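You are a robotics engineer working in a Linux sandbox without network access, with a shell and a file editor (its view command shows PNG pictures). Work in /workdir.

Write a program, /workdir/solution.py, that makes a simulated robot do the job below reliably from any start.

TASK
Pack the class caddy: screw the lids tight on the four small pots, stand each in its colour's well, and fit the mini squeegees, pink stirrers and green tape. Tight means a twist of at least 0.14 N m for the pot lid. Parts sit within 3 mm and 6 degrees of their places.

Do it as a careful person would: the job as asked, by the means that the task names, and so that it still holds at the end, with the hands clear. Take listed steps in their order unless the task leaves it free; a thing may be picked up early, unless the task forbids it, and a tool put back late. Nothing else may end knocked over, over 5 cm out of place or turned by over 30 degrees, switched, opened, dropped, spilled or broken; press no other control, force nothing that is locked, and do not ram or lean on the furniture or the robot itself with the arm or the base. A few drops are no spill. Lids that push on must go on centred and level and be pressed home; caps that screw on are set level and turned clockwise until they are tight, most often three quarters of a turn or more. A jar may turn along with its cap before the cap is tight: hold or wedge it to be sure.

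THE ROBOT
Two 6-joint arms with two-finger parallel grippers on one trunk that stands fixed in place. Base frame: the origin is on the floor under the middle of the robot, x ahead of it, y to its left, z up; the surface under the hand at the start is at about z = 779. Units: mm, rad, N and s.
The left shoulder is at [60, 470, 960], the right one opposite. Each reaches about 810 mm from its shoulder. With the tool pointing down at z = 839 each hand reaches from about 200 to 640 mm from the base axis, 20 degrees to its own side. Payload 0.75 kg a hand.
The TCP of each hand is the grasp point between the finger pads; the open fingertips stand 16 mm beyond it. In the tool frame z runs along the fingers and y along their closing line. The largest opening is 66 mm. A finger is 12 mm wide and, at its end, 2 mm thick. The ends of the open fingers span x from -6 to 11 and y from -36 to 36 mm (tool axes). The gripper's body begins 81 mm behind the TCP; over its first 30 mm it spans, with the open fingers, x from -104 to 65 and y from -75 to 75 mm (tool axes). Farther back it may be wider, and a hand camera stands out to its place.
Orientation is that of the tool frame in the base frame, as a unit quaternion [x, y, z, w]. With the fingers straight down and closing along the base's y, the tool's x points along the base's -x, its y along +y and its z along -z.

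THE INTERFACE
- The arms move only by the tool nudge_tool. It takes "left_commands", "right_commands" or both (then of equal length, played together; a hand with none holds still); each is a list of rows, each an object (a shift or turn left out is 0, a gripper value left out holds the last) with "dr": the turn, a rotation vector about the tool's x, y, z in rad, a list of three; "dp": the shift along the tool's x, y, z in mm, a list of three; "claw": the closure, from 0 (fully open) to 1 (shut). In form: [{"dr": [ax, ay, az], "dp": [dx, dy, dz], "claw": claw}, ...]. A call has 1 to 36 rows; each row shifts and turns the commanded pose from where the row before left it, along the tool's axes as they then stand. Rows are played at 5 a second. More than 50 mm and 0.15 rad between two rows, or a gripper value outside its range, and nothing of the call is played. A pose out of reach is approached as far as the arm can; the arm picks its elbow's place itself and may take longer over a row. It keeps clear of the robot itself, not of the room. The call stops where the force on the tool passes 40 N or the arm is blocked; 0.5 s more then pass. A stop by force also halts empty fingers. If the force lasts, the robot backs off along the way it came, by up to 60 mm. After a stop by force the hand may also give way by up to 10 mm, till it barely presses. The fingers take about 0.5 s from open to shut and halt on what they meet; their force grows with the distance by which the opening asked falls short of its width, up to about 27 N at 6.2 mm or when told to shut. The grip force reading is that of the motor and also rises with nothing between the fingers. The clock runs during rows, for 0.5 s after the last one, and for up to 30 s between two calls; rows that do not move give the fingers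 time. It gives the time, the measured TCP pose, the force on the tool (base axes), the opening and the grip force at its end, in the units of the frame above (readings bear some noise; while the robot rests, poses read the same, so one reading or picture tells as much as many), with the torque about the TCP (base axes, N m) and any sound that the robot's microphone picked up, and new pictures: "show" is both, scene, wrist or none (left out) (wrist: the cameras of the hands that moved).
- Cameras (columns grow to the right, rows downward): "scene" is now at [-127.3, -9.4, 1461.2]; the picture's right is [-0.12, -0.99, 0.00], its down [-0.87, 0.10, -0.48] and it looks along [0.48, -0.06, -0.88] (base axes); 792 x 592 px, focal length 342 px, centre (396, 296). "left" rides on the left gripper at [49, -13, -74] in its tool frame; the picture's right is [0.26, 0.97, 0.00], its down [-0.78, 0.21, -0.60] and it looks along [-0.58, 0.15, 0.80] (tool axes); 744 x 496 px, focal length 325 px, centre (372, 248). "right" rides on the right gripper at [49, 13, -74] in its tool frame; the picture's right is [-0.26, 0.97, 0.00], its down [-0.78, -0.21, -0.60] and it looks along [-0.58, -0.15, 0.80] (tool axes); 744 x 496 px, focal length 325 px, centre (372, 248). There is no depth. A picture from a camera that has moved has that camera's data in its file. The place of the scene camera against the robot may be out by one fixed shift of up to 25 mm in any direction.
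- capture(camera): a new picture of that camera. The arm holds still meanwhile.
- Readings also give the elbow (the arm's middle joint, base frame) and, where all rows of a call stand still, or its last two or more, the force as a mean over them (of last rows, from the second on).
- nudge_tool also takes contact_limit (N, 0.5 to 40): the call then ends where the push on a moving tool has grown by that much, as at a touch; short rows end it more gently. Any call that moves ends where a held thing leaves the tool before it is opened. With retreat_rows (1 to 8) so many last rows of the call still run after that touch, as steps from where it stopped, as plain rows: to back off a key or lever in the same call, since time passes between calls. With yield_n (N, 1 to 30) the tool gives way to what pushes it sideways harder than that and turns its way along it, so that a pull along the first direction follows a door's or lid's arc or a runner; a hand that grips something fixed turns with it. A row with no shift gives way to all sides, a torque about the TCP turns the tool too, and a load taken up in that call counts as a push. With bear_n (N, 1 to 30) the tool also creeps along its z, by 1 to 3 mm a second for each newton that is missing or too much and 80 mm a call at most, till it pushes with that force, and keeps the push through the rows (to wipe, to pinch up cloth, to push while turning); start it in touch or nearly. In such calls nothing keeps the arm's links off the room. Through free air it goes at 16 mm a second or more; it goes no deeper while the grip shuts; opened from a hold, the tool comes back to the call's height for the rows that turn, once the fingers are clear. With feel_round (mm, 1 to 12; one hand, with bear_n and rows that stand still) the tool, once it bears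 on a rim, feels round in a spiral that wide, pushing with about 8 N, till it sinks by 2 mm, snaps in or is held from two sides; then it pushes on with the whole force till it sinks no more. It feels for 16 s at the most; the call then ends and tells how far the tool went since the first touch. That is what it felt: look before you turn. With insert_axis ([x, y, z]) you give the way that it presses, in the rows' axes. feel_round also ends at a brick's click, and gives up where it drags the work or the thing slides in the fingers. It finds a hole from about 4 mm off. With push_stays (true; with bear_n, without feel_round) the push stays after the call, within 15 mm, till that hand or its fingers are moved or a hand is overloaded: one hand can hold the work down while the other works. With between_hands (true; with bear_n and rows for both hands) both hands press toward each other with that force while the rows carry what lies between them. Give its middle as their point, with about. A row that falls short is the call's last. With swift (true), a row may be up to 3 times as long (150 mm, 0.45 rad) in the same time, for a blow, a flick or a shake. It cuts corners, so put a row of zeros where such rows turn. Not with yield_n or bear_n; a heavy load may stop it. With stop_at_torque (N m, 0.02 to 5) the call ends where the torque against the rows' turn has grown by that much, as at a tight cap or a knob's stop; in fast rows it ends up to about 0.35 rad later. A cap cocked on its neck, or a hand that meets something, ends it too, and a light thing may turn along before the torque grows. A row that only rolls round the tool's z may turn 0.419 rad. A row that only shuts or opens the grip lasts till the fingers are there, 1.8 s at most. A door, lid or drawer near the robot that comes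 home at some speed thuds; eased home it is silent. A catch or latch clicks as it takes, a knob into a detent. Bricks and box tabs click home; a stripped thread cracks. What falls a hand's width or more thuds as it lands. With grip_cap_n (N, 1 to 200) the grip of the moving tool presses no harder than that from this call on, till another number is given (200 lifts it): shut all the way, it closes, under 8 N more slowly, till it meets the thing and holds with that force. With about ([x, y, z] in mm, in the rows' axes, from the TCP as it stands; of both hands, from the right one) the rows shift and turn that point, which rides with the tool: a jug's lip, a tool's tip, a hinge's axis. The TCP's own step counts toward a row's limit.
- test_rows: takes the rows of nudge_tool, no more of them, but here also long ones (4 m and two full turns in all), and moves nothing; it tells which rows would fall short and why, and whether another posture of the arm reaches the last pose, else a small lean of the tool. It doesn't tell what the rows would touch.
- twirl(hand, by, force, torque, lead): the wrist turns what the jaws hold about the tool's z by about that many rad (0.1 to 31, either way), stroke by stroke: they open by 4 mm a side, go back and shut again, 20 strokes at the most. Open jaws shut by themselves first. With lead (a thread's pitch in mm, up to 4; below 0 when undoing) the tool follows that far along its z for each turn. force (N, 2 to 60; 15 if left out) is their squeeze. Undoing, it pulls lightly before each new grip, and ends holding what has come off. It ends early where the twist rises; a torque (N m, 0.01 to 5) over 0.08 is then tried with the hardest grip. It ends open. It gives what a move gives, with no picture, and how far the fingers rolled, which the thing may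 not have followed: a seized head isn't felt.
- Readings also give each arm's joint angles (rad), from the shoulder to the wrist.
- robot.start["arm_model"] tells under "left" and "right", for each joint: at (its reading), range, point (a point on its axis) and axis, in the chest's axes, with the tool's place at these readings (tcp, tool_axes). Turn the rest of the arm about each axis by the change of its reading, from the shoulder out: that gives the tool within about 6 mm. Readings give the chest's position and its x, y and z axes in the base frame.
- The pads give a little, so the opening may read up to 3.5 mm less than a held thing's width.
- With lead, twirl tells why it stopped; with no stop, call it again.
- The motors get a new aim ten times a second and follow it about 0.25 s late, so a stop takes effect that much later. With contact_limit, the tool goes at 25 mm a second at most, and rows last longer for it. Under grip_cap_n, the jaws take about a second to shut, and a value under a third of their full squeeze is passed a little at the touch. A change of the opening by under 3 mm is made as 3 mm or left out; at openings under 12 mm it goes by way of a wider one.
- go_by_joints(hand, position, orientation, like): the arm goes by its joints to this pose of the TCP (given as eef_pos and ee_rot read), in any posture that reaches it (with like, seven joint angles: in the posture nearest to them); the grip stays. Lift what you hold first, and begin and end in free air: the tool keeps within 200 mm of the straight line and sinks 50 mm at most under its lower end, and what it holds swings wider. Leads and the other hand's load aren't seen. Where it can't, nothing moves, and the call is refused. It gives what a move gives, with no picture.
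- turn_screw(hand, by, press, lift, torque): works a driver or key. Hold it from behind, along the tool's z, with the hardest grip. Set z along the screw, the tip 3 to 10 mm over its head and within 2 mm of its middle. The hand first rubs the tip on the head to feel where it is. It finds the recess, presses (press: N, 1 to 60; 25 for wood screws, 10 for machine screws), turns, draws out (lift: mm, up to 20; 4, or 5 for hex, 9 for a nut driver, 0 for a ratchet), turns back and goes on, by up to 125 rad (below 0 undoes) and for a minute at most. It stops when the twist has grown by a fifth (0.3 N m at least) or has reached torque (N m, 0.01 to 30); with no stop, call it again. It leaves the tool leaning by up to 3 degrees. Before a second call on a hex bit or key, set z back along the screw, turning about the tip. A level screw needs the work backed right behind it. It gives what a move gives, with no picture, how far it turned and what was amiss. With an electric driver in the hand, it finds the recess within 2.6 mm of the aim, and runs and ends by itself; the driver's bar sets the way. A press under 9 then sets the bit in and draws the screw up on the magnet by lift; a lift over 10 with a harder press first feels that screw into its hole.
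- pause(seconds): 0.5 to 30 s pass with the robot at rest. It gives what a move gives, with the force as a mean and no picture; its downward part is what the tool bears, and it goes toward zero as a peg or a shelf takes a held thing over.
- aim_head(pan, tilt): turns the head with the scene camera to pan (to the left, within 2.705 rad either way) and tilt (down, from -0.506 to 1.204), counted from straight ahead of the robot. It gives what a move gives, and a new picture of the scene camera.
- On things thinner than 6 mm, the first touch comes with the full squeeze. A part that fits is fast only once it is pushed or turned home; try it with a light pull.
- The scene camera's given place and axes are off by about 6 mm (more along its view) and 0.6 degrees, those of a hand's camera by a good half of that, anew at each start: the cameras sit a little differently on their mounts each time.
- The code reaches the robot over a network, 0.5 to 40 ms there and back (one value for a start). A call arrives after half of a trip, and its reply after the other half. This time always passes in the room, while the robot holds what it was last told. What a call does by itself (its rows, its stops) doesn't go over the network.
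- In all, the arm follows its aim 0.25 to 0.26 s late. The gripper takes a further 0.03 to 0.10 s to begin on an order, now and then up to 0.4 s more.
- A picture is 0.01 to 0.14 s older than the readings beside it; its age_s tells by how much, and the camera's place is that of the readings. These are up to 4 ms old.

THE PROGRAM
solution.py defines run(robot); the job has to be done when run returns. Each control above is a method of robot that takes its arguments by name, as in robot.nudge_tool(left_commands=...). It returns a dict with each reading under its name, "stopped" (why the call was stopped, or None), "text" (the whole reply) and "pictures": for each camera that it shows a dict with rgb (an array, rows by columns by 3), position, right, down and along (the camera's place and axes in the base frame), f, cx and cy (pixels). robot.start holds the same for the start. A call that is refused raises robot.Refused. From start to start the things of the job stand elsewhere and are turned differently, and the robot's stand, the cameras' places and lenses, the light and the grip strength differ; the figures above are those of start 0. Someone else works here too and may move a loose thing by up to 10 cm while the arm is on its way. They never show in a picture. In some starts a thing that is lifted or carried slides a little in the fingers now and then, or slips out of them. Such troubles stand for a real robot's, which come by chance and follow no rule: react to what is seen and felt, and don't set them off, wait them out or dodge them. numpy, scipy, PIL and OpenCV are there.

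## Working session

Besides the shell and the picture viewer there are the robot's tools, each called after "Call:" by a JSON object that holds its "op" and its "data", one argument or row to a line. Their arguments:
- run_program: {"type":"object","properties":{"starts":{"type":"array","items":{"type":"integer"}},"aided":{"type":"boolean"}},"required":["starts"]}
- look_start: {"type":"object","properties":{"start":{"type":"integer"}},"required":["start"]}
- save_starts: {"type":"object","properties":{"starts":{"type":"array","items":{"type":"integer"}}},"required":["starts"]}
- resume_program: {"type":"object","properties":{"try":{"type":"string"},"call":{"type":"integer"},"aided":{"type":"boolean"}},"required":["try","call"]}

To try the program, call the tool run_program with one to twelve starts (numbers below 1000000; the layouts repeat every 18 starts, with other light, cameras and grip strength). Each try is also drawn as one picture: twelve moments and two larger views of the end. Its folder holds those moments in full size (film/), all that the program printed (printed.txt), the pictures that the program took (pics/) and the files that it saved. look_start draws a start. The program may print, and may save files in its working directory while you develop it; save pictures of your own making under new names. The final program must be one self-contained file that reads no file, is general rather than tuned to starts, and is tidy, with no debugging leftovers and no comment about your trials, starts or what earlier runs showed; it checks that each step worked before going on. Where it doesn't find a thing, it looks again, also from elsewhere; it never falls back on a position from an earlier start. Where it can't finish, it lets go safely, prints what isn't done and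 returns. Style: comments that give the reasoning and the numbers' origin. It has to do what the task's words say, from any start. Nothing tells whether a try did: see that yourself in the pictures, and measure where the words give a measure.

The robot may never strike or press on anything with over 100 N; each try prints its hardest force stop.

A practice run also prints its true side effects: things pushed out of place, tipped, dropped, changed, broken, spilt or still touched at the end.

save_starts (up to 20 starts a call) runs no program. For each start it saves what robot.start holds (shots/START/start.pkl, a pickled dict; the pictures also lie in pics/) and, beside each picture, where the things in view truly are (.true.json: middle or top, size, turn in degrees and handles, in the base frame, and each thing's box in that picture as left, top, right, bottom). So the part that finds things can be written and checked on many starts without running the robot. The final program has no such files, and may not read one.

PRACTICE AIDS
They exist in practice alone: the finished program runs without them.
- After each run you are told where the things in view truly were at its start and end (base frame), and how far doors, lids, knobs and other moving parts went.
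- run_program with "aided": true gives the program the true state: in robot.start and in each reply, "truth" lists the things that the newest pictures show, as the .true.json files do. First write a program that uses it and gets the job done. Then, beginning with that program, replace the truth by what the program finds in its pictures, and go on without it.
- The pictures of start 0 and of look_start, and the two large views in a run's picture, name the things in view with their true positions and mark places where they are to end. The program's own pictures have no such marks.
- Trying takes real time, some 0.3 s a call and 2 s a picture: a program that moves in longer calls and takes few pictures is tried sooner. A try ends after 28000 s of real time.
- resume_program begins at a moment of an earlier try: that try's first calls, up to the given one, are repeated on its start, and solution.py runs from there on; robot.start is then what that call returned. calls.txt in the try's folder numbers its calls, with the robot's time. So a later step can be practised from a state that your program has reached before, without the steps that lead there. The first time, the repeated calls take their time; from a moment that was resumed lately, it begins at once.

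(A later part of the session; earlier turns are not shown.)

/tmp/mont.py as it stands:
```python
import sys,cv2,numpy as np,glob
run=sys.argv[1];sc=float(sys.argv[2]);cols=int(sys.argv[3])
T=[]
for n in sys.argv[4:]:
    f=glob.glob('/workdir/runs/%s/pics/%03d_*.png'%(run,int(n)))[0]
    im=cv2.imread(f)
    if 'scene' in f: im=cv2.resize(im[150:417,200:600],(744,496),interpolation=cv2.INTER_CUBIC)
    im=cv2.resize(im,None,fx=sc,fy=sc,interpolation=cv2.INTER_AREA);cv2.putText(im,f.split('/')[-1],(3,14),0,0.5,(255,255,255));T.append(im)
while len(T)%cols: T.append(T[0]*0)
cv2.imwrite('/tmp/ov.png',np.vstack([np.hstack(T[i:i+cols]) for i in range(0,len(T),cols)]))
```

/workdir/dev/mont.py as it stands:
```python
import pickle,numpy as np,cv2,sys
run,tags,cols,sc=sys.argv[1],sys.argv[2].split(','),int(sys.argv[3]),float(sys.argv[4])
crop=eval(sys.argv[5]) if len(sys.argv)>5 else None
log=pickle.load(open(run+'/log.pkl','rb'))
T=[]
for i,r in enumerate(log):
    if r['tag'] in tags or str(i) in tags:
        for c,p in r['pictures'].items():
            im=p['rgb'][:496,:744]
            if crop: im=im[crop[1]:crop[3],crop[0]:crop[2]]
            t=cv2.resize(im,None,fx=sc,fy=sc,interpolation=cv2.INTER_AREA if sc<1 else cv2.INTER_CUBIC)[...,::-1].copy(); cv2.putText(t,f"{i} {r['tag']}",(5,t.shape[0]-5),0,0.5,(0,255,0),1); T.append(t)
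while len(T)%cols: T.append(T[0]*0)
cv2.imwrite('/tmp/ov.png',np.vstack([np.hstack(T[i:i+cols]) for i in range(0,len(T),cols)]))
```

View /tmp/ov1.png

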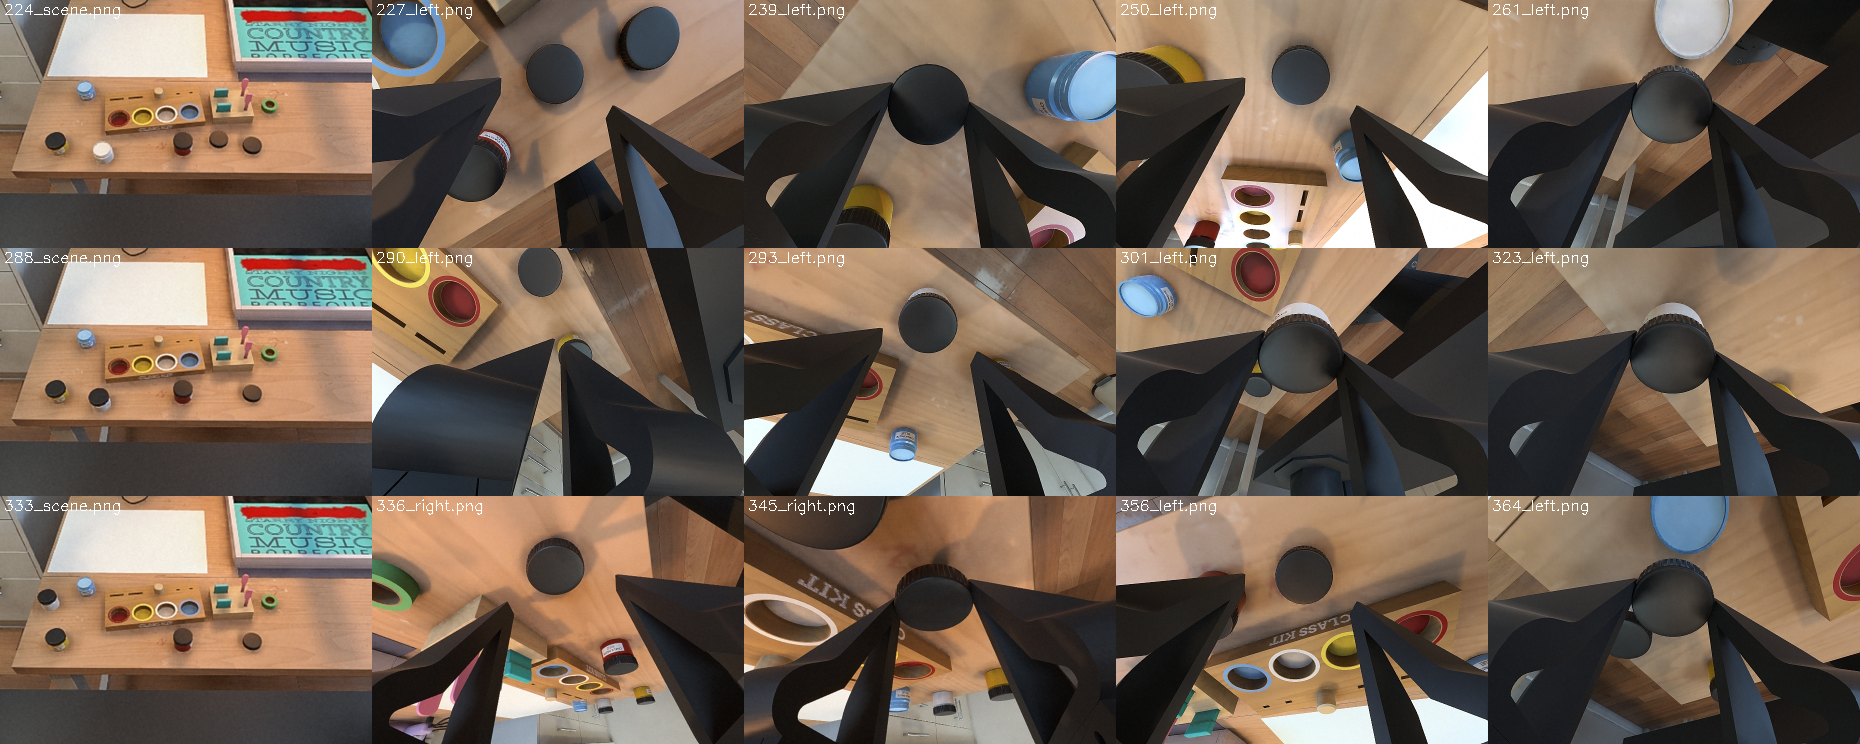

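```bash
cd /workdir; ls runs/059_start342/pics/*.png | sed 's/.*\///' | tr '\n' ' ' | cut -c300-1300; echo; ls runs/059_start346/pics/*.png | sed 's/.*\///' | tr '\n' ' ' | cut -c200-1200
```

```text
079_scene.png 083_left.png 091_left.png 097_left.png 100_left.png 109_left.png 117_left.png 123_left.png 127_left.png 135_left.png 145_left.png 163_left.png 184_left.png 191_scene.png 194_left.png 203_left.png 223_left.png 242_left.png 250_scene.png 253_left.png 264_left.png 283_left.png 301_left.png 309_scene.png 312_left.png 320_left.png 329_left.png 336_left.png 355_left.png 373_left.png 381_scene.png 384_left.png 391_left.png 395_left.png 399_left.png 401_scene.png 404_left.png 419_scene.png 421_right.png 425_left.png 432_left.png 436_left.png 441_left.png 443_scene.png 446_left.png 454_left.png 458_left.png 462_left.png 464_scene.png 467_left.png 478_left.png 482_left.png 486_left.png 488_scene.png 492_right.png 501_right.png 510_left.png 519_left.png 523_left.png 529_left.png 538_scene.png 541_left.png 551_left.png 553_scene.png 556_right.png 565_right.png 574_left.png 578_left.png 589_left.png 593_left.png 598_left.png 607_scene.png 610_left.png 623_left.png 625_scene.png 628_rig

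g 061_right.png 064_right.png 069_right.png 072_right.png 077_right.png 080_scene.png 081_scene.png 082_scene.png 085_right.png 098_right.png 119_right.png 138_right.png 146_scene.png 149_left.png 158_left.png 166_left.png 176_left.png 198_left.png 221_left.png 228_scene.png 231_left.png 239_left.png 251_left.png 264_left.png 284_left.png 304_left.png 312_scene.png 315_right.png 324_scene.png 326_right.png 329_right.png 337_right.png 347_left.png 355_left.png 365_left.png 373_left.png 392_left.png 410_left.png 417_scene.png 420_right.png 428_right.png 433_right.png 437_right.png 441_right.png 443_scene.png 446_right.png 455_right.png 459_right.png 463_right.png 465_scene.png 468_right.png 477_right.png 481_right.png 485_right.png 487_scene.png 490_right.png 498_right.png 502_right.png 506_right.png 508_scene.png 512_right.png 522_right.png 535_left.png 543_left.png 547_left.png 552_left.png 561_scene.png 564_left.png 575_left.png 577_scene.png 581_right.png 589_right.png 598_right.png 6
```

```bash
cd /workdir; python3 /tmp/mont.py 059_start342 0.5 5 401 404 419 421 425; cp /tmp/ov.png /tmp/a.png; python3 /tmp/mont.py 059_start346 0.5 5 312 315 324 326 329; python3 -c "
import cv2,numpy as np
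cv2.imwrite('/tmp/ov1.png',np.vstack([cv2.imread('/tmp/a.png'),cv2.imread('/tmp/ov.png')]))"
```

```text
(no output)
```

View /tmp/ov1.png

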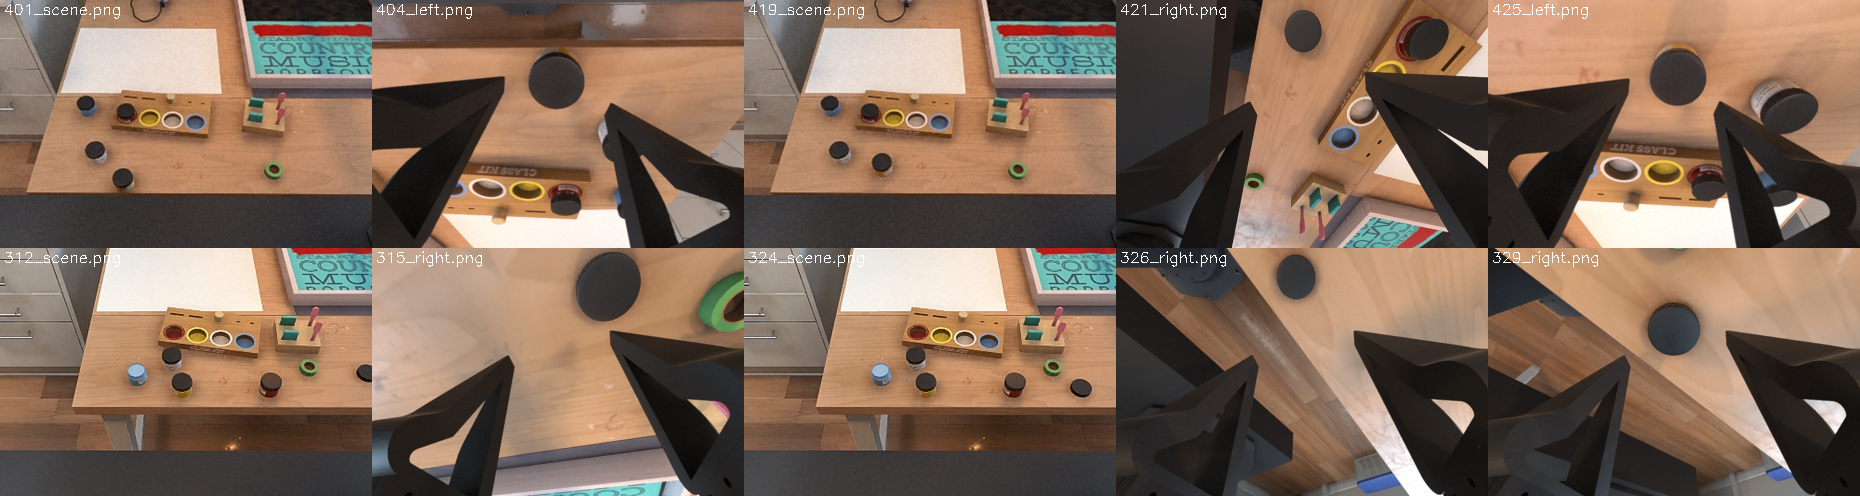

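Call:
{"op": "run_program", "data": {
  "starts": [347,348,349,350,351,352,353,354,355,356,357,358]
}}

```text
start 347: the program ran to its end; ended at 925 s after 598 calls; force stops 0; side effects: none; picture: runs/060_start347/film.png
truly, at the start (base frame, mm): class caddy middle [426.0, 34.0, 800.0], turned -86.0 degrees; red paste pot middle [250.0, 214.0, 797.0], turned 46.0 degrees; yellow paste pot middle [443.0, 212.0, 797.0], turned -74.0 degrees; white paste pot middle [444.0, 290.0, 797.0], turned -117.0 degrees; blue paste pot middle [361.0, 224.0, 797.0], turned -128.0 degrees; mini squeegee middle [409.0, -151.0, 810.0], turned -86.0 degrees; paddle stirrer middle [413.0, -208.0, 826.0], turned -86.0 degrees; mini squeegee middle [459.0, -148.0, 810.0], turned -86.0 degrees; paddle stirrer middle [463.0, -205.0, 826.0], turned -86.0 degrees; green tape roll middle [313.0, -201.0, 786.0], turned 175.0 degrees; pot lid middle [275.0, 127.0, 785.0], turned -1.0 degrees; pot lid middle [247.0, 50.0, 785.0], turned 98.0 degrees; pot lid middle [305.0, -28.0, 785.0], turned -135.0 degrees; pot lid middle [266.0, -123.0, 785.0], turned -77.0 degrees; drying block middle [436.0, -174.0, 793.0], turned -86.0 degrees; backing sheet middle [672.0, 110.0, 779.0], its own corners [[522.0, 340.0, 779.0], [522.0, -120.0, 779.0], [822.0, -120.0, 779.0], [822.0, 340.0, 779.0]], 100% lying open
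truly, at the end (base frame, mm): class caddy middle [426.0, 34.0, 800.0], turned -86.0 degrees; red paste pot middle [392.0, 121.0, 804.0], turned 108.0 degrees; yellow paste pot middle [396.0, 62.0, 804.0], turned -60.0 degrees; white paste pot middle [399.0, 1.0, 804.0], turned 10.0 degrees; blue paste pot middle [404.0, -58.0, 804.0], turned 13.0 degrees; mini squeegee middle [458.0, 130.0, 812.0], turned -86.0 degrees; paddle stirrer middle [471.0, -67.0, 828.0], turned 94.0 degrees; mini squeegee middle [460.0, 81.0, 812.0], turned -86.0 degrees; paddle stirrer middle [468.0, -31.0, 828.0], turned -86.0 degrees; green tape roll middle [464.0, 21.0, 808.0], turned 1.0 degrees; pot lid middle [396.0, 62.0, 819.0], turned 69.0 degrees; pot lid middle [392.0, 121.0, 819.0], turned -161.0 degrees; pot lid middle [399.0, 1.0, 819.0], turned 163.0 degrees; pot lid middle [404.0, -58.0, 819.0], turned 54.0 degrees; drying block middle [435.0, -173.0, 793.0], turned -86.0 degrees; screen transfer middle [703.0, -450.0, 789.0], its own corners [[556.0, -221.0, 789.0], [556.0, -678.0, 789.0], [850.0, -678.0, 789.0], [850.0, -221.0, 789.0]], 99% lying open
inspect the caddy: not everything sits right

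start 348: the program ran to its end; ended at 1120 s after 800 calls; force stops 0; side effects: none; picture: runs/060_start348/film.png
truly, at the start (base frame, mm): class caddy middle [543.0, 43.0, 800.0], turned -86.0 degrees; red paste pot middle [343.0, 225.0, 797.0], turned -37.0 degrees; yellow paste pot middle [585.0, 254.0, 797.0], turned 177.0 degrees; white paste pot middle [408.0, 135.0, 797.0], turned -52.0 degrees; blue paste pot middle [432.0, 244.0, 797.0], turned 72.0 degrees; mini squeegee middle [480.0, -143.0, 810.0], turned -79.0 degrees; paddle stirrer middle [492.0, -199.0, 826.0], turned -79.0 degrees; mini squeegee middle [529.0, -134.0, 810.0], turned -79.0 degrees; paddle stirrer middle [541.0, -189.0, 826.0], turned -79.0 degrees; green tape roll middle [414.0, -107.0, 786.0], turned 89.0 degrees; pot lid middle [339.0, -87.0, 785.0], turned 31.0 degrees; pot lid middle [412.0, 60.0, 785.0], turned -100.0 degrees; pot lid middle [415.0, -40.0, 785.0], turned -108.0 degrees; pot lid middle [396.0, -222.0, 785.0], turned 76.0 degrees; drying block middle [510.0, -162.0, 793.0], turned -79.0 degrees; backing sheet middle [772.0, 110.0, 779.0], its own corners [[622.0, 340.0, 779.0], [622.0, -120.0, 779.0], [922.0, -120.0, 779.0], [922.0, 340.0, 779.0]], 100% lying open
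truly, at the end (base frame, mm): class caddy middle [515.0, 40.0, 800.0], turned -85.0 degrees; red paste pot middle [480.0, 128.0, 804.0], turned 105.0 degrees; yellow paste pot middle [485.0, 68.0, 804.0], turned -108.0 degrees; white paste pot middle [489.0, 7.0, 804.0], turned 7.0 degrees; blue paste pot middle [494.0, -52.0, 804.0], turned 11.0 degrees; mini squeegee middle [545.0, 138.0, 812.0], turned -86.0 degrees; paddle stirrer middle [560.0, -60.0, 828.0], turned -87.0 degrees; mini squeegee middle [550.0, 89.0, 812.0], turned -85.0 degrees; paddle stirrer middle [557.0, -25.0, 828.0], turned -83.0 degrees; green tape roll middle [553.0, 27.0, 808.0], turned 79.0 degrees; pot lid middle [485.0, 68.0, 819.0], turned -151.0 degrees; pot lid middle [480.0, 128.0, 819.0], turned 48.0 degrees; pot lid middle [489.0, 7.0, 819.0], turned -5.0 degrees; pot lid middle [494.0, -52.0, 819.0], turned -176.0 degrees; drying block middle [511.0, -161.0, 793.0], turned -78.0 degrees
fit a squeegee at -95 mm: the squeegee does not sit right
fit a squeegee at -45 mm: the squeegee does not sit right
fit a squeegee at -45 mm: the squeegee does not sit right
fit a squeegee at -45 mm: the squeegee does not sit right
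fit a squeegee at -45 mm: the squeegee does not sit right
fit a squeegee at -45 mm: the squeegee does not sit right
inspect the caddy: not everything sits right

start 349: the program ran to its end; ended at 1102 s after 758 calls; force stops 0; side effects: none; picture: runs/060_start349/film.png
truly, at the start (base frame, mm): class caddy middle [546.0, -30.0, 800.0], turned -86.0 degrees; red paste pot middle [425.0, 93.0, 797.0], turned -73.0 degrees; yellow paste pot middle [357.0, 167.0, 797.0], turned -89.0 degrees; white paste pot middle [424.0, 202.0, 797.0], turned 164.0 degrees; blue paste pot middle [527.0, 167.0, 797.0], turned -111.0 degrees; mini squeegee middle [494.0, -213.0, 810.0], turned -81.0 degrees; paddle stirrer middle [503.0, -270.0, 826.0], turned -81.0 degrees; mini squeegee middle [544.0, -205.0, 810.0], turned -81.0 degrees; paddle stirrer middle [553.0, -262.0, 826.0], turned -81.0 degrees; green tape roll middle [321.0, -270.0, 786.0], turned 159.0 degrees; pot lid middle [391.0, -10.0, 785.0], turned 180.0 degrees; pot lid middle [398.0, -97.0, 785.0], turned -96.0 degrees; pot lid middle [422.0, -187.0, 785.0], turned 159.0 degrees; pot lid middle [473.0, -443.0, 785.0], turned 80.0 degrees; drying block middle [523.0, -233.0, 793.0], turned -81.0 degrees
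truly, at the end (base frame, mm): class caddy middle [546.0, -30.0, 800.0], turned -86.0 degrees; red paste pot middle [512.0, 58.0, 804.0], turned 86.0 degrees; yellow paste pot middle [516.0, -1.0, 804.0], turned 28.0 degrees; white paste pot middle [520.0, -61.0, 804.0], turned -87.0 degrees; blue paste pot middle [524.0, -121.0, 804.0], turned 14.0 degrees; mini squeegee middle [578.0, 67.0, 812.0], turned -86.0 degrees; paddle stirrer middle [590.0, -129.0, 828.0], turned -86.0 degrees; mini squeegee middle [580.0, 18.0, 812.0], turned -86.0 degrees; paddle stirrer middle [589.0, -95.0, 828.0], turned -86.0 degrees; green tape roll middle [585.0, -42.0, 808.0], turned -64.0 degrees; pot lid middle [512.0, 58.0, 819.0], turned -48.0 degrees; pot lid middle [520.0, -61.0, 819.0], turned 141.0 degrees; pot lid middle [524.0, -121.0, 819.0], turned -29.0 degrees; pot lid middle [516.0, -1.0, 819.0], turned 64.0 degrees; drying block middle [520.0, -233.0, 793.0], turned -81.0 degrees
shut the blue pot for packing: stopped in row 5 (left hand): the held thing left the tool; the commanded pose is now the measured one
fit a squeegee at -95 mm: the squeegee does not sit right
fit a squeegee at -95 mm: the squeegee does not sit right
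fit a squeegee at -95 mm: the squeegee does not sit right
fit a stirrer at +68 mm: the stirrer does not sit right

start 350: the program ran to its end; ended at 964 s after 673 calls; force stops 0; side effects: none; picture: runs/060_start350/film.png
truly, at the start (base frame, mm): class caddy middle [588.0, -19.0, 800.0], turned -84.0 degrees; red paste pot middle [408.0, 184.0, 797.0], turned 51.0 degrees; yellow paste pot middle [636.0, 166.0, 797.0], turned 82.0 degrees; white paste pot middle [486.0, 184.0, 797.0], turned 55.0 degrees; blue paste pot middle [414.0, 87.0, 797.0], turned 78.0 degrees; mini squeegee middle [515.0, -245.0, 810.0], turned -79.0 degrees; paddle stirrer middle [526.0, -301.0, 826.0], turned -79.0 degrees; mini squeegee middle [564.0, -235.0, 810.0], turned -79.0 degrees; paddle stirrer middle [575.0, -291.0, 826.0], turned -79.0 degrees; green tape roll middle [654.0, -254.0, 787.0], turned 169.0 degrees; pot lid middle [562.0, 230.0, 785.0], turned 111.0 degrees; pot lid middle [435.0, 9.0, 785.0], turned -93.0 degrees; pot lid middle [491.0, -375.0, 785.0], turned -143.0 degrees; pot lid middle [437.0, -136.0, 785.0], turned -115.0 degrees; drying block middle [544.0, -263.0, 793.0], turned -79.0 degrees
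truly, at the end (base frame, mm): class caddy middle [557.0, -27.0, 800.0], turned -85.0 degrees; red paste pot middle [522.0, 60.0, 804.0], turned 168.0 degrees; yellow paste pot middle [526.0, 1.0, 804.0], turned 8.0 degrees; white paste pot middle [532.0, -60.0, 804.0], turned -91.0 degrees; blue paste pot middle [537.0, -119.0, 804.0], turned -151.0 degrees; mini squeegee middle [588.0, 70.0, 812.0], turned -85.0 degrees; paddle stirrer middle [604.0, -126.0, 828.0], turned -85.0 degrees; mini squeegee middle [590.0, 21.0, 812.0], turned -85.0 degrees; paddle stirrer middle [600.0, -91.0, 828.0], turned -87.0 degrees; green tape roll middle [597.0, -39.0, 808.0], turned 111.0 degrees; pot lid middle [522.0, 60.0, 819.0], turned -127.0 degrees; pot lid middle [526.0, 1.0, 819.0], turned -107.0 degrees; pot lid middle [537.0, -119.0, 819.0], turned 156.0 degrees; pot lid middle [532.0, -60.0, 819.0], turned -131.0 degrees; drying block middle [544.0, -264.0, 793.0], turned -79.0 degrees

start 351: the program ran to its end; ended at 985 s after 693 calls; force stops 0; side effects: none; picture: runs/060_start351/film.png
truly, at the start (base frame, mm): class caddy middle [548.0, 31.0, 800.0], turned -91.0 degrees; red paste pot middle [403.0, 175.0, 797.0], turned 177.0 degrees; yellow paste pot middle [503.0, 228.0, 797.0], turned 4.0 degrees; white paste pot middle [418.0, 253.0, 797.0], turned -50.0 degrees; blue paste pot middle [601.0, 219.0, 797.0], turned 52.0 degrees; mini squeegee middle [550.0, -148.0, 810.0], turned -100.0 degrees; paddle stirrer middle [540.0, -204.0, 826.0], turned -100.0 degrees; mini squeegee middle [599.0, -156.0, 810.0], turned -100.0 degrees; paddle stirrer middle [589.0, -212.0, 826.0], turned -100.0 degrees; green tape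 roll middle [493.0, -371.0, 786.0], turned -127.0 degrees; pot lid middle [413.0, 87.0, 785.0], turned -106.0 degrees; pot lid middle [432.0, -14.0, 785.0], turned -166.0 degrees; pot lid middle [568.0, -365.0, 785.0], turned -169.0 degrees; pot lid middle [440.0, -159.0, 785.0], turned -104.0 degrees; drying block middle [570.0, -175.0, 793.0], turned -100.0 degrees
truly, at the end (base frame, mm): class caddy middle [533.0, 34.0, 800.0], turned -90.0 degrees; red paste pot middle [506.0, 124.0, 804.0], turned -106.0 degrees; yellow paste pot middle [506.0, 64.0, 804.0], turned 97.0 degrees; white paste pot middle [506.0, 4.0, 804.0], turned 167.0 degrees; blue paste pot middle [506.0, -55.0, 804.0], turned 77.0 degrees; mini squeegee middle [572.0, 129.0, 812.0], turned -90.0 degrees; paddle stirrer middle [571.0, -68.0, 828.0], turned -91.0 degrees; mini squeegee middle [572.0, 79.0, 812.0], turned -90.0 degrees; paddle stirrer middle [572.0, -33.0, 828.0], turned -87.0 degrees; green tape roll middle [571.0, 19.0, 808.0], turned -156.0 degrees; pot lid middle [506.0, 124.0, 819.0], turned 7.0 degrees; pot lid middle [506.0, 64.0, 819.0], turned -9.0 degrees; pot lid middle [506.0, -55.0, 819.0], turned 49.0 degrees; pot lid middle [506.0, 4.0, 819.0], turned 116.0 degrees; drying block middle [571.0, -174.0, 793.0], turned -100.0 degrees

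start 352: the program ran to its end; ended at 1275 s after 881 calls; force stops 0; side effects: none; picture: runs/060_start352/film.png
truly, at the start (base frame, mm): class caddy middle [530.0, 41.0, 800.0], turned -89.0 degrees; red paste pot middle [581.0, 291.0, 797.0], turned -41.0 degrees; yellow paste pot middle [428.0, 221.0, 797.0], turned 174.0 degrees; white paste pot middle [362.0, 304.0, 797.0], turned 106.0 degrees; blue paste pot middle [355.0, 211.0, 797.0], turned 72.0 degrees; mini squeegee middle [512.0, -176.0, 810.0], turned -103.0 degrees; paddle stirrer middle [500.0, -231.0, 826.0], turned -103.0 degrees; mini squeegee middle [561.0, -187.0, 810.0], turned -103.0 degrees; paddle stirrer middle [548.0, -242.0, 826.0], turned -103.0 degrees; green tape roll middle [410.0, 117.0, 786.0], turned 145.0 degrees; pot lid middle [337.0, 76.0, 785.0], turned -77.0 degrees; pot lid middle [494.0, 288.0, 785.0], turned 105.0 degrees; pot lid middle [393.0, -21.0, 785.0], turned 25.0 degrees; pot lid middle [381.0, -187.0, 785.0], turned -39.0 degrees; drying block middle [531.0, -204.0, 793.0], turned -103.0 degrees
truly, at the end (base frame, mm): class caddy middle [513.0, 40.0, 800.0], turned -89.0 degrees; red paste pot middle [484.0, 129.0, 804.0], turned 78.0 degrees; yellow paste pot middle [484.0, 70.0, 804.0], turned 20.0 degrees; white paste pot middle [485.0, 9.0, 804.0], turned -157.0 degrees; blue paste pot middle [485.0, -51.0, 804.0], turned -74.0 degrees; mini squeegee middle [549.0, 136.0, 812.0], turned -89.0 degrees; paddle stirrer middle [551.0, -63.0, 828.0], turned -91.0 degrees; mini squeegee middle [550.0, 85.0, 812.0], turned -91.0 degrees; paddle stirrer middle [551.0, -28.0, 828.0], turned -89.0 degrees; green tape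 roll middle [552.0, 24.0, 808.0], turned 57.0 degrees; pot lid middle [484.0, 129.0, 819.0], turned 113.0 degrees; pot lid middle [484.0, 70.0, 819.0], turned -7.0 degrees; pot lid middle [485.0, 9.0, 819.0], turned 170.0 degrees; pot lid middle [485.0, -51.0, 819.0], turned -120.0 degrees; drying block middle [533.0, -202.0, 793.0], turned -103.0 degrees
inspect the caddy: not everything sits right
inspect the caddy: not everything sits right
inspect the caddy: not everything sits right
inspect the caddy: not everything sits right
inspect the caddy: not everything sits right
fit a squeegee at -45 mm: the squeegee does not sit right
fit a stirrer at +68 mm: the stirrer does not sit right
inspect the caddy: not everything sits right

start 353: the program ran to its end; ended at 960 s after 630 calls; force stops 0; side effects: none; picture: runs/060_start353/film.png
truly, at the start (base frame, mm): class caddy middle [508.0, -56.0, 800.0], turned -89.0 degrees; red paste pot middle [387.0, 106.0, 797.0], turned -45.0 degrees; yellow paste pot middle [334.0, 179.0, 797.0], turned 7.0 degrees; white paste pot middle [574.0, 158.0, 797.0], turned -138.0 degrees; blue paste pot middle [501.0, 131.0, 797.0], turned -98.0 degrees; mini squeegee middle [475.0, -245.0, 810.0], turned -87.0 degrees; paddle stirrer middle [478.0, -302.0, 826.0], turned -87.0 degrees; mini squeegee middle [525.0, -242.0, 810.0], turned -87.0 degrees; paddle stirrer middle [528.0, -299.0, 826.0], turned -87.0 degrees; green tape roll middle [407.0, -264.0, 786.0], turned 94.0 degrees; pot lid middle [435.0, 200.0, 785.0], turned 89.0 degrees; pot lid middle [403.0, 7.0, 785.0], turned 91.0 degrees; pot lid middle [388.0, -93.0, 785.0], turned -70.0 degrees; pot lid middle [448.0, -401.0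, 785.0], turned -50.0 degrees; drying block middle [501.0, -267.0, 793.0], turned -87.0 degrees
truly, at the end (base frame, mm): class caddy middle [509.0, -56.0, 800.0], turned -89.0 degrees; red paste pot middle [480.0, 33.0, 804.0], turned 70.0 degrees; yellow paste pot middle [481.0, -26.0, 804.0], turned 90.0 degrees; white paste pot middle [482.0, -87.0, 804.0], turned -9.0 degrees; blue paste pot middle [483.0, -146.0, 804.0], turned 18.0 degrees; mini squeegee middle [546.0, 38.0, 812.0], turned -89.0 degrees; paddle stirrer middle [548.0, -159.0, 828.0], turned 91.0 degrees; mini squeegee middle [545.0, -10.0, 812.0], turned -89.0 degrees; paddle stirrer middle [547.0, -123.0, 828.0], turned -89.0 degrees; green tape roll middle [547.0, -71.0, 808.0], turned -26.0 degrees; pot lid middle [480.0, 33.0, 819.0], turned -54.0 degrees; pot lid middle [481.0, -26.0, 819.0], turned -154.0 degrees; pot lid middle [482.0, -87.0, 819.0], turned -47.0 degrees; pot lid middle [483.0, -146.0, 819.0], turned -57.0 degrees; drying block middle [500.0, -266.0, 793.0], turned -87.0 degrees
fit a stirrer at +103 mm: the stirrer does not sit right

start 354: the program ran to its end; ended at 864 s after 632 calls; force stops 0; side effects: none; picture: runs/060_start354/film.png
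truly, at the start (base frame, mm): class caddy middle [489.0, -127.0, 800.0], turned -83.0 degrees; red paste pot middle [366.0, 144.0, 797.0], turned 43.0 degrees; yellow paste pot middle [538.0, 63.0, 797.0], turned 13.0 degrees; white paste pot middle [303.0, 52.0, 797.0], turned -28.0 degrees; blue paste pot middle [392.0, 60.0, 797.0], turned -62.0 degrees; mini squeegee middle [462.0, -330.0, 810.0], turned -88.0 degrees; paddle stirrer middle [464.0, -387.0, 826.0], turned -88.0 degrees; mini squeegee middle [512.0, -328.0, 810.0], turned -88.0 degrees; paddle stirrer middle [514.0, -385.0, 826.0], turned -88.0 degrees; green tape roll middle [352.0, -407.0, 786.0], turned -163.0 degrees; pot lid middle [362.0, -85.0, 785.0], turned 1.0 degrees; pot lid middle [289.0, -73.0, 785.0], turned -10.0 degrees; pot lid middle [359.0, -169.0, 785.0], turned -63.0 degrees; pot lid middle [319.0, -285.0, 785.0], turned -107.0 degrees; drying block middle [488.0, -353.0, 793.0], turned -88.0 degrees
truly, at the end (base frame, mm): class caddy middle [490.0, -128.0, 800.0], turned -84.0 degrees; red paste pot middle [453.0, -41.0, 804.0], turned 108.0 degrees; yellow paste pot middle [460.0, -101.0, 804.0], turned 39.0 degrees; white paste pot middle [466.0, -160.0, 804.0], turned 72.0 degrees; blue paste pot middle [472.0, -220.0, 804.0], turned 63.0 degrees; mini squeegee middle [517.0, -30.0, 812.0], turned -84.0 degrees; paddle stirrer middle [538.0, -226.0, 828.0], turned -85.0 degrees; mini squeegee middle [522.0, -80.0, 812.0], turned -84.0 degrees; paddle stirrer middle [535.0, -191.0, 828.0], turned -84.0 degrees; green tape roll middle [530.0, -140.0, 808.0], turned 113.0 degrees; pot lid middle [460.0, -101.0, 819.0], turned 77.0 degrees; pot lid middle [453.0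, -41.0, 819.0], turned 8.0 degrees; pot lid middle [466.0, -160.0, 819.0], turned 179.0 degrees; pot lid middle [472.0, -220.0, 819.0], turned 27.0 degrees; drying block middle [489.0, -353.0, 793.0], turned -88.0 degrees
fit a squeegee at -45 mm: the squeegee does not sit right
fit a squeegee at -45 mm: the squeegee does not sit right

start 355: the program ran to its end; ended at 975 s after 650 calls; force stops 0; side effects: none; picture: runs/060_start355/film.png
truly, at the start (base frame, mm): class caddy middle [483.0, -39.0, 800.0], turned -92.0 degrees; red paste pot middle [312.0, 125.0, 797.0], turned -12.0 degrees; yellow paste pot middle [465.0, 185.0, 797.0], turned -96.0 degrees; white paste pot middle [385.0, 154.0, 797.0], turned -158.0 degrees; blue paste pot middle [345.0, 33.0, 797.0], turned 48.0 degrees; mini squeegee middle [447.0, -223.0, 810.0], turned -104.0 degrees; paddle stirrer middle [434.0, -278.0, 826.0], turned -104.0 degrees; mini squeegee middle [496.0, -235.0, 810.0], turned -104.0 degrees; paddle stirrer middle [482.0, -290.0, 826.0], turned -104.0 degrees; green tape roll middle [466.0, -411.0, 786.0], turned -62.0 degrees; pot lid middle [532.0, 172.0, 785.0], turned -4.0 degrees; pot lid middle [348.0, -339.0, 785.0], turned 24.0 degrees; pot lid middle [327.0, -90.0, 785.0], turned -39.0 degrees; pot lid middle [331.0, -265.0, 785.0], turned -96.0 degrees; drying block middle [466.0, -252.0, 793.0], turned -104.0 degrees; backing sheet middle [722.0, 10.0, 779.0], its own corners [[572.0, 240.0, 779.0], [572.0, -220.0, 779.0], [872.0, -220.0, 779.0], [872.0, 240.0, 779.0]], 100% lying open
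truly, at the end (base frame, mm): class caddy middle [483.0, -39.0, 800.0], turned -92.0 degrees; red paste pot middle [458.0, 51.0, 804.0], turned 46.0 degrees; yellow paste pot middle [456.0, -9.0, 804.0], turned -36.0 degrees; white paste pot middle [455.0, -69.0, 804.0], turned -179.0 degrees; blue paste pot middle [453.0, -128.0, 804.0], turned 101.0 degrees; mini squeegee middle [525.0, 54.0, 812.0], turned -92.0 degrees; paddle stirrer middle [519.0, -143.0, 828.0], turned 88.0 degrees; mini squeegee middle [521.0, 5.0, 812.0], turned -92.0 degrees; paddle stirrer middle [520.0, -108.0, 828.0], turned 88.0 degrees; green tape roll middle [521.0, -56.0, 808.0], turned -153.0 degrees; pot lid middle [458.0, 51.0, 819.0], turned 62.0 degrees; pot lid middle [453.0, -128.0, 819.0], turned 150.0 degrees; pot lid middle [456.0, -9.0, 819.0], turned 103.0 degrees; pot lid middle [455.0, -69.0, 819.0], turned -162.0 degrees; drying block middle [465.0, -253.0, 793.0], turned -103.0 degrees
fit a squeegee at -45 mm: the squeegee does not sit right

start 356: the program ran to its end; ended at 995 s after 699 calls; force stops 0; side effects: none; picture: runs/060_start356/film.png
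truly, at the start (base frame, mm): class caddy middle [470.0, -17.0, 800.0], turned -96.0 degrees; red paste pot middle [425.0, 160.0, 797.0], turned -110.0 degrees; yellow paste pot middle [570.0, 244.0, 797.0], turned -107.0 degrees; white paste pot middle [410.0, 246.0, 797.0], turned 159.0 degrees; blue paste pot middle [565.0, 166.0, 797.0], turned -52.0 degrees; mini squeegee middle [509.0, -194.0, 810.0], turned -96.0 degrees; paddle stirrer middle [503.0, -250.0, 826.0], turned -96.0 degrees; mini squeegee middle [559.0, -199.0, 810.0], turned -96.0 degrees; paddle stirrer middle [553.0, -256.0, 826.0], turned -96.0 degrees; green tape roll middle [459.0, -348.0, 786.0], turned -153.0 degrees; pot lid middle [328.0, 78.0, 785.0], turned -56.0 degrees; pot lid middle [348.0, 169.0, 785.0], turned -135.0 degrees; pot lid middle [402.0, -198.0, 785.0], turned -129.0 degrees; pot lid middle [346.0, -4.0, 785.0], turned -82.0 degrees; drying block middle [532.0, -220.0, 793.0], turned -96.0 degrees
truly, at the end (base frame, mm): class caddy middle [471.0, -17.0, 800.0], turned -96.0 degrees; red paste pot middle [454.0, 76.0, 804.0], turned 10.0 degrees; yellow paste pot middle [447.0, 16.0, 804.0], turned -22.0 degrees; white paste pot middle [440.0, -44.0, 804.0], turned -66.0 degrees; blue paste pot middle [433.0, -104.0, 804.0], turned -178.0 degrees; mini squeegee middle [519.0, 72.0, 812.0], turned -97.0 degrees; paddle stirrer middle [501.0, -90.0, 828.0], turned -96.0 degrees; mini squeegee middle [513.0, 24.0, 812.0], turned -96.0 degrees; paddle stirrer middle [497.0, -123.0, 828.0], turned -96.0 degrees; green tape roll middle [506.0, -37.0, 808.0], turned 35.0 degrees; pot lid middle [447.0, 16.0, 819.0], turned 96.0 degrees; pot lid middle [454.0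, 76.0, 819.0], turned 73.0 degrees; pot lid middle [433.0, -104.0, 819.0], turned -53.0 degrees; pot lid middle [440.0, -44.0, 819.0], turned 100.0 degrees; drying block middle [532.0, -219.0, 793.0], turned -96.0 degrees
fit a squeegee at -45 mm: the squeegee does not sit right
inspect the caddy: not everything sits right

start 357: the program ran to its end; ended at 1030 s after 686 calls; force stops 0; side effects: none; picture: runs/060_start357/film.png
truly, at the start (base frame, mm): class caddy middle [526.0, -11.0, 800.0], turned -91.0 degrees; red paste pot middle [454.0, 163.0, 797.0], turned -20.0 degrees; yellow paste pot middle [474.0, 242.0, 797.0], turned 145.0 degrees; white paste pot middle [365.0, 197.0, 797.0], turned -124.0 degrees; blue paste pot middle [580.0, 168.0, 797.0], turned -72.0 degrees; mini squeegee middle [470.0, -199.0, 810.0], turned -94.0 degrees; paddle stirrer middle [466.0, -256.0, 826.0], turned -94.0 degrees; mini squeegee middle [520.0, -203.0, 810.0], turned -94.0 degrees; paddle stirrer middle [516.0, -260.0, 826.0], turned -94.0 degrees; green tape roll middle [379.0, -246.0, 786.0], turned 89.0 degrees; pot lid middle [354.0, 8.0, 785.0], turned 11.0 degrees; pot lid middle [380.0, -169.0, 785.0], turned 17.0 degrees; pot lid middle [362.0, -84.0, 785.0], turned -102.0 degrees; pot lid middle [427.0, -336.0, 785.0], turned -143.0 degrees; drying block middle [493.0, -225.0, 793.0], turned -94.0 degrees
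truly, at the end (base frame, mm): class caddy middle [525.0, -10.0, 800.0], turned -91.0 degrees; red paste pot middle [499.0, 81.0, 804.0], turned 103.0 degrees; yellow paste pot middle [496.0, 20.0, 804.0], turned 5.0 degrees; white paste pot middle [496.0, -40.0, 804.0], turned 97.0 degrees; blue paste pot middle [495.0, -99.0, 804.0], turned -89.0 degrees; mini squeegee middle [564.0, 84.0, 812.0], turned -91.0 degrees; paddle stirrer middle [561.0, -113.0, 828.0], turned -92.0 degrees; mini squeegee middle [563.0, 35.0, 812.0], turned -91.0 degrees; paddle stirrer middle [561.0, -79.0, 828.0], turned -90.0 degrees; green tape roll middle [562.0, -27.0, 808.0], turned 174.0 degrees; pot lid middle [499.0, 81.0, 819.0], turned -70.0 degrees; pot lid middle [495.0, -99.0, 819.0], turned -139.0 degrees; pot lid middle [496.0, -40.0, 819.0], turned -81.0 degrees; pot lid middle [496.0, 20.0, 819.0], turned -47.0 degrees; drying block middle [495.0, -223.0, 793.0], turned -95.0 degrees
fit a blue pot at +90 mm: stopped in row 7 (right hand): the held thing left the tool; the commanded pose is now the measured one

start 358: the program ran to its end; ended at 956 s after 685 calls; force stops 0; side effects: none; picture: runs/060_start358/film.png
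truly, at the start (base frame, mm): class caddy middle [476.0, 79.0, 800.0], turned -83.0 degrees; red paste pot middle [370.0, 267.0, 797.0], turned -97.0 degrees; yellow paste pot middle [482.0, 340.0, 797.0], turned 164.0 degrees; white paste pot middle [301.0, 188.0, 797.0], turned -140.0 degrees; blue paste pot middle [498.0, 262.0, 797.0], turned -72.0 degrees; mini squeegee middle [422.0, -102.0, 810.0], turned -86.0 degrees; paddle stirrer middle [425.0, -159.0, 826.0], turned -86.0 degrees; mini squeegee middle [472.0, -98.0, 810.0], turned -86.0 degrees; paddle stirrer middle [475.0, -155.0, 826.0], turned -86.0 degrees; green tape roll middle [458.0, -229.0, 786.0], turned 61.0 degrees; pot lid middle [345.0, 340.0, 785.0], turned 126.0 degrees; pot lid middle [303.0, 43.0, 785.0], turned -97.0 degrees; pot lid middle [350.0, -88.0, 785.0], turned -67.0 degrees; pot lid middle [332.0, -169.0, 785.0], turned 175.0 degrees; drying block middle [448.0, -124.0, 793.0], turned -86.0 degrees
truly, at the end (base frame, mm): class caddy middle [442.0, 76.0, 800.0], turned -83.0 degrees; red paste pot middle [404.0, 161.0, 804.0], turned -48.0 degrees; yellow paste pot middle [411.0, 101.0, 804.0], turned 140.0 degrees; white paste pot middle [417.0, 42.0, 804.0], turned -2.0 degrees; blue paste pot middle [426.0, -16.0, 804.0], turned -1.0 degrees; mini squeegee middle [468.0, 174.0, 812.0], turned -83.0 degrees; paddle stirrer middle [493.0, -22.0, 828.0], turned -84.0 degrees; mini squeegee middle [473.0, 124.0, 812.0], turned -83.0 degrees; paddle stirrer middle [489.0, 13.0, 828.0], turned -85.0 degrees; green tape roll middle [481.0, 64.0, 808.0], turned 68.0 degrees; pot lid middle [411.0, 101.0, 819.0], turned -175.0 degrees; pot lid middle [404.0, 161.0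, 819.0], turned 99.0 degrees; pot lid middle [417.0, 42.0, 819.0], turned -142.0 degrees; pot lid middle [426.0, -16.0, 819.0], turned 39.0 degrees; drying block middle [451.0, -124.0, 793.0], turned -86.0 degrees
inspect the caddy: not everything sits right
```

```bash
cd /workdir; md5sum solution.py dev/old/final_059.py runs/060_start358/solution.py 2>&1; cat <<'EOF' | python3 /tmp/off.py
347: 426 34 -86 392 121 396 62 399 1 404 -58 458 130 -86 471 -67 94 460 81 -86 468 -31 -86 464 21
348: 515 40 -85 480 128 485 68 489 7 494 -52 545 138 -86 560 -60 -87 550 89 -85 557 -25 -83 553 27
349: 546 -30 -86 512 58 516 -1 520 -61 524 -121 578 67 -86 590 -129 -86 580 18 -86 589 -95 -86 585 -42
350: 557 -27 -85 522 60 526 1 532 -60 537 -119 588 70 -85 604 -126 -85 590 21 -85 600 -91 -87 597 -39
351: 533 34 -90 506 124 506 64 506 4 506 -55 572 129 -90 571 -68 -91 572 79 -90 572 -33 -87 571 19
352: 513 40 -89 484 129 484 70 485 9 485 -51 549 136 -89 551 -63 -91 550 85 -91 551 -28 -89 552 24
353: 509 -56 -89 480 33 481 -26 482 -87 483 -146 546 38 -89 548 -159 91 545 -10 -89 547 -123 -89 547 -71
354: 490 -128 -84 453 -41 460 -101 466 -160 472 -220 517 -30 -84 538 -226 -85 522 -80 -84 535 -191 -84 530 -140
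355: 483 -39 -92 458 51 456 -9 455 -69 453 -128 525 54 -92 519 -143 88 521 5 -92 520 -108 88 521 -56
356: 471 -17 -96 454 76 447 16 440 -44 433 -104 519 72 -97 501 -90 -96 513 24 -96 497 -123 -96 506 -37
357: 525 -10 -91 499 81 496 20 496 -40 495 -99 564 84 -91 561 -113 -92 563 35 -91 561 -79 -90 562 -27
358: 442 76 -83 404 161 411 101 417 42 426 -16 468 174 -83 493 -22 -84 473 124 -83 489 13 -85 481 64
EOF
grep -c "Not done" runs/059_start*/printed.txt runs/060_start*/printed.txt | tr '\n' ' '; echo
grep -l -E "sit right|sits right" runs/059_start*/printed.txt runs/060_start*/printed.txt | wc -l
python3 - <<'EOF'
import glob,cv2,numpy as np
T=[]
for s in range(347,359):
    ps=sorted(p for p in glob.glob(f'runs/060_start{s}/pics/*.png') if 'scene' not in p)[-2:]
    for p in ps:
        im=cv2.imread(p)[0:250,122:622];im=cv2.resize(im,(460,230),interpolation=cv2.INTER_AREA)
        cv2.putText(im,str(s),(3,16),0,0.6,(0,0,255),2);T.append(im)
cv2.imwrite('/tmp/ov.png',np.vstack([np.hstack(T[i:i+4]) for i in range(0,24,4)]))
EOF
for s in 349 357; do ls runs/060_start$s/pics/*.png | sed 's/.*\///;s/.png//' | tr '\n' ' ' | cut -c400-1100; echo; done
```

```text
66f16295fdfc7d21a86dd80049433263  solution.py
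66f16295fdfc7d21a86dd80049433263  dev/old/final_059.py
66f16295fdfc7d21a86dd80049433263  runs/060_start358/solution.py
347 worst offset 1.6 mm (white) worst turn 0 deg
348 worst offset 1.5 mm (tape) worst turn 2 deg
349 worst offset 1.5 mm (st) worst turn 0 deg
350 worst offset 1.4 mm (sq) worst turn 2 deg
351 worst offset 1.4 mm (blue) worst turn 3 deg
352 worst offset 1.6 mm (tape) worst turn 2 deg
353 worst offset 1.5 mm (sq) worst turn 0 deg
354 worst offset 1.3 mm (sq) worst turn 1 deg
355 worst offset 1.8 mm (sq) worst turn 0 deg
356 worst offset 1.3 mm (tape) worst turn 1 deg
357 worst offset 1.7 mm (yellow) worst turn 1 deg
358 worst offset 1.9 mm (tape) worst turn 2 deg
runs/059_start334/printed.txt:0 runs/059_start335/printed.txt:0 runs/059_start336/printed.txt:0 runs/059_start338/printed.txt:0 runs/059_start339/printed.txt:0 runs/059_start340/printed.txt:0 runs/059_start341/printed.txt:0 runs/059_start342/printed.txt:0 runs/059_start343/printed.txt:0 runs/059_start344/printed.txt:0 runs/059_start345/printed.txt:0 runs/059_start346/printed.txt:0 runs/060_start347/printed.txt:0 runs/060_start348/printed.txt:0 runs/060_start349/printed.txt:0 runs/060_start350/printed.txt:0 runs/060_start351/printed.txt:0 runs/060_start352/printed.txt:0 runs/060_start353/printed.txt:0 runs/060_start354/printed.txt:0 runs/060_start355/printed.txt:0 runs/060_start356/printed.txt:0 runs/060_start357/printed.txt:0 runs/060_start358/printed.txt:0 
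17
314_right 323_right 333_left 342_left 370_scene 372_left 375_left 387_left 404_left 412_scene 415_left 423_left 427_left 431_left 433_scene 436_right 447_right 452_right 456_right 460_right 462_scene 465_right 472_right 477_right 481_right 485_right 487_scene 490_right 498_right 503_right 509_right 515_right 519_right 524_right 526_scene 529_right 539_right 548_left 552_left 563_left 567_left 572_left 581_scene 584_left 597_left 606_scene 609_left 622_left 631_scene 634_left 644_left 646_scene 650_right 660_right 672_left 675_left 684_left 688_left 693_left 695_scene 698_right 708_right 712_right 717_right 726_scene 729_right 741_right 743_scene 746_right 755_right 760_right 764_right 769_rig

309_left 319_left 329_right 338_right 349_left 359_left 377_left 400_left 408_scene 411_left 418_left 422_left 426_left 428_scene 431_left 439_left 444_left 448_left 452_left 454_scene 457_left 465_left 470_left 475_left 479_left 481_left 485_left 488_scene 491_right 507_scene 509_right 513_right 525_right 529_right 533_right 535_scene 539_right 548_right 557_left 566_left 570_left 575_left 577_scene 581_right 592_right 601_left 605_left 614_left 619_left 624_left 629_left 634_left 638_left 644_left 646_scene 649_right 657_right 662_right 667_right 671_right 676_right 678_scene 681_right 689_right 693_right 698_right 700_scene 703_right 711_right 715_right 719_right 722_scene 724_left 727_rig
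```

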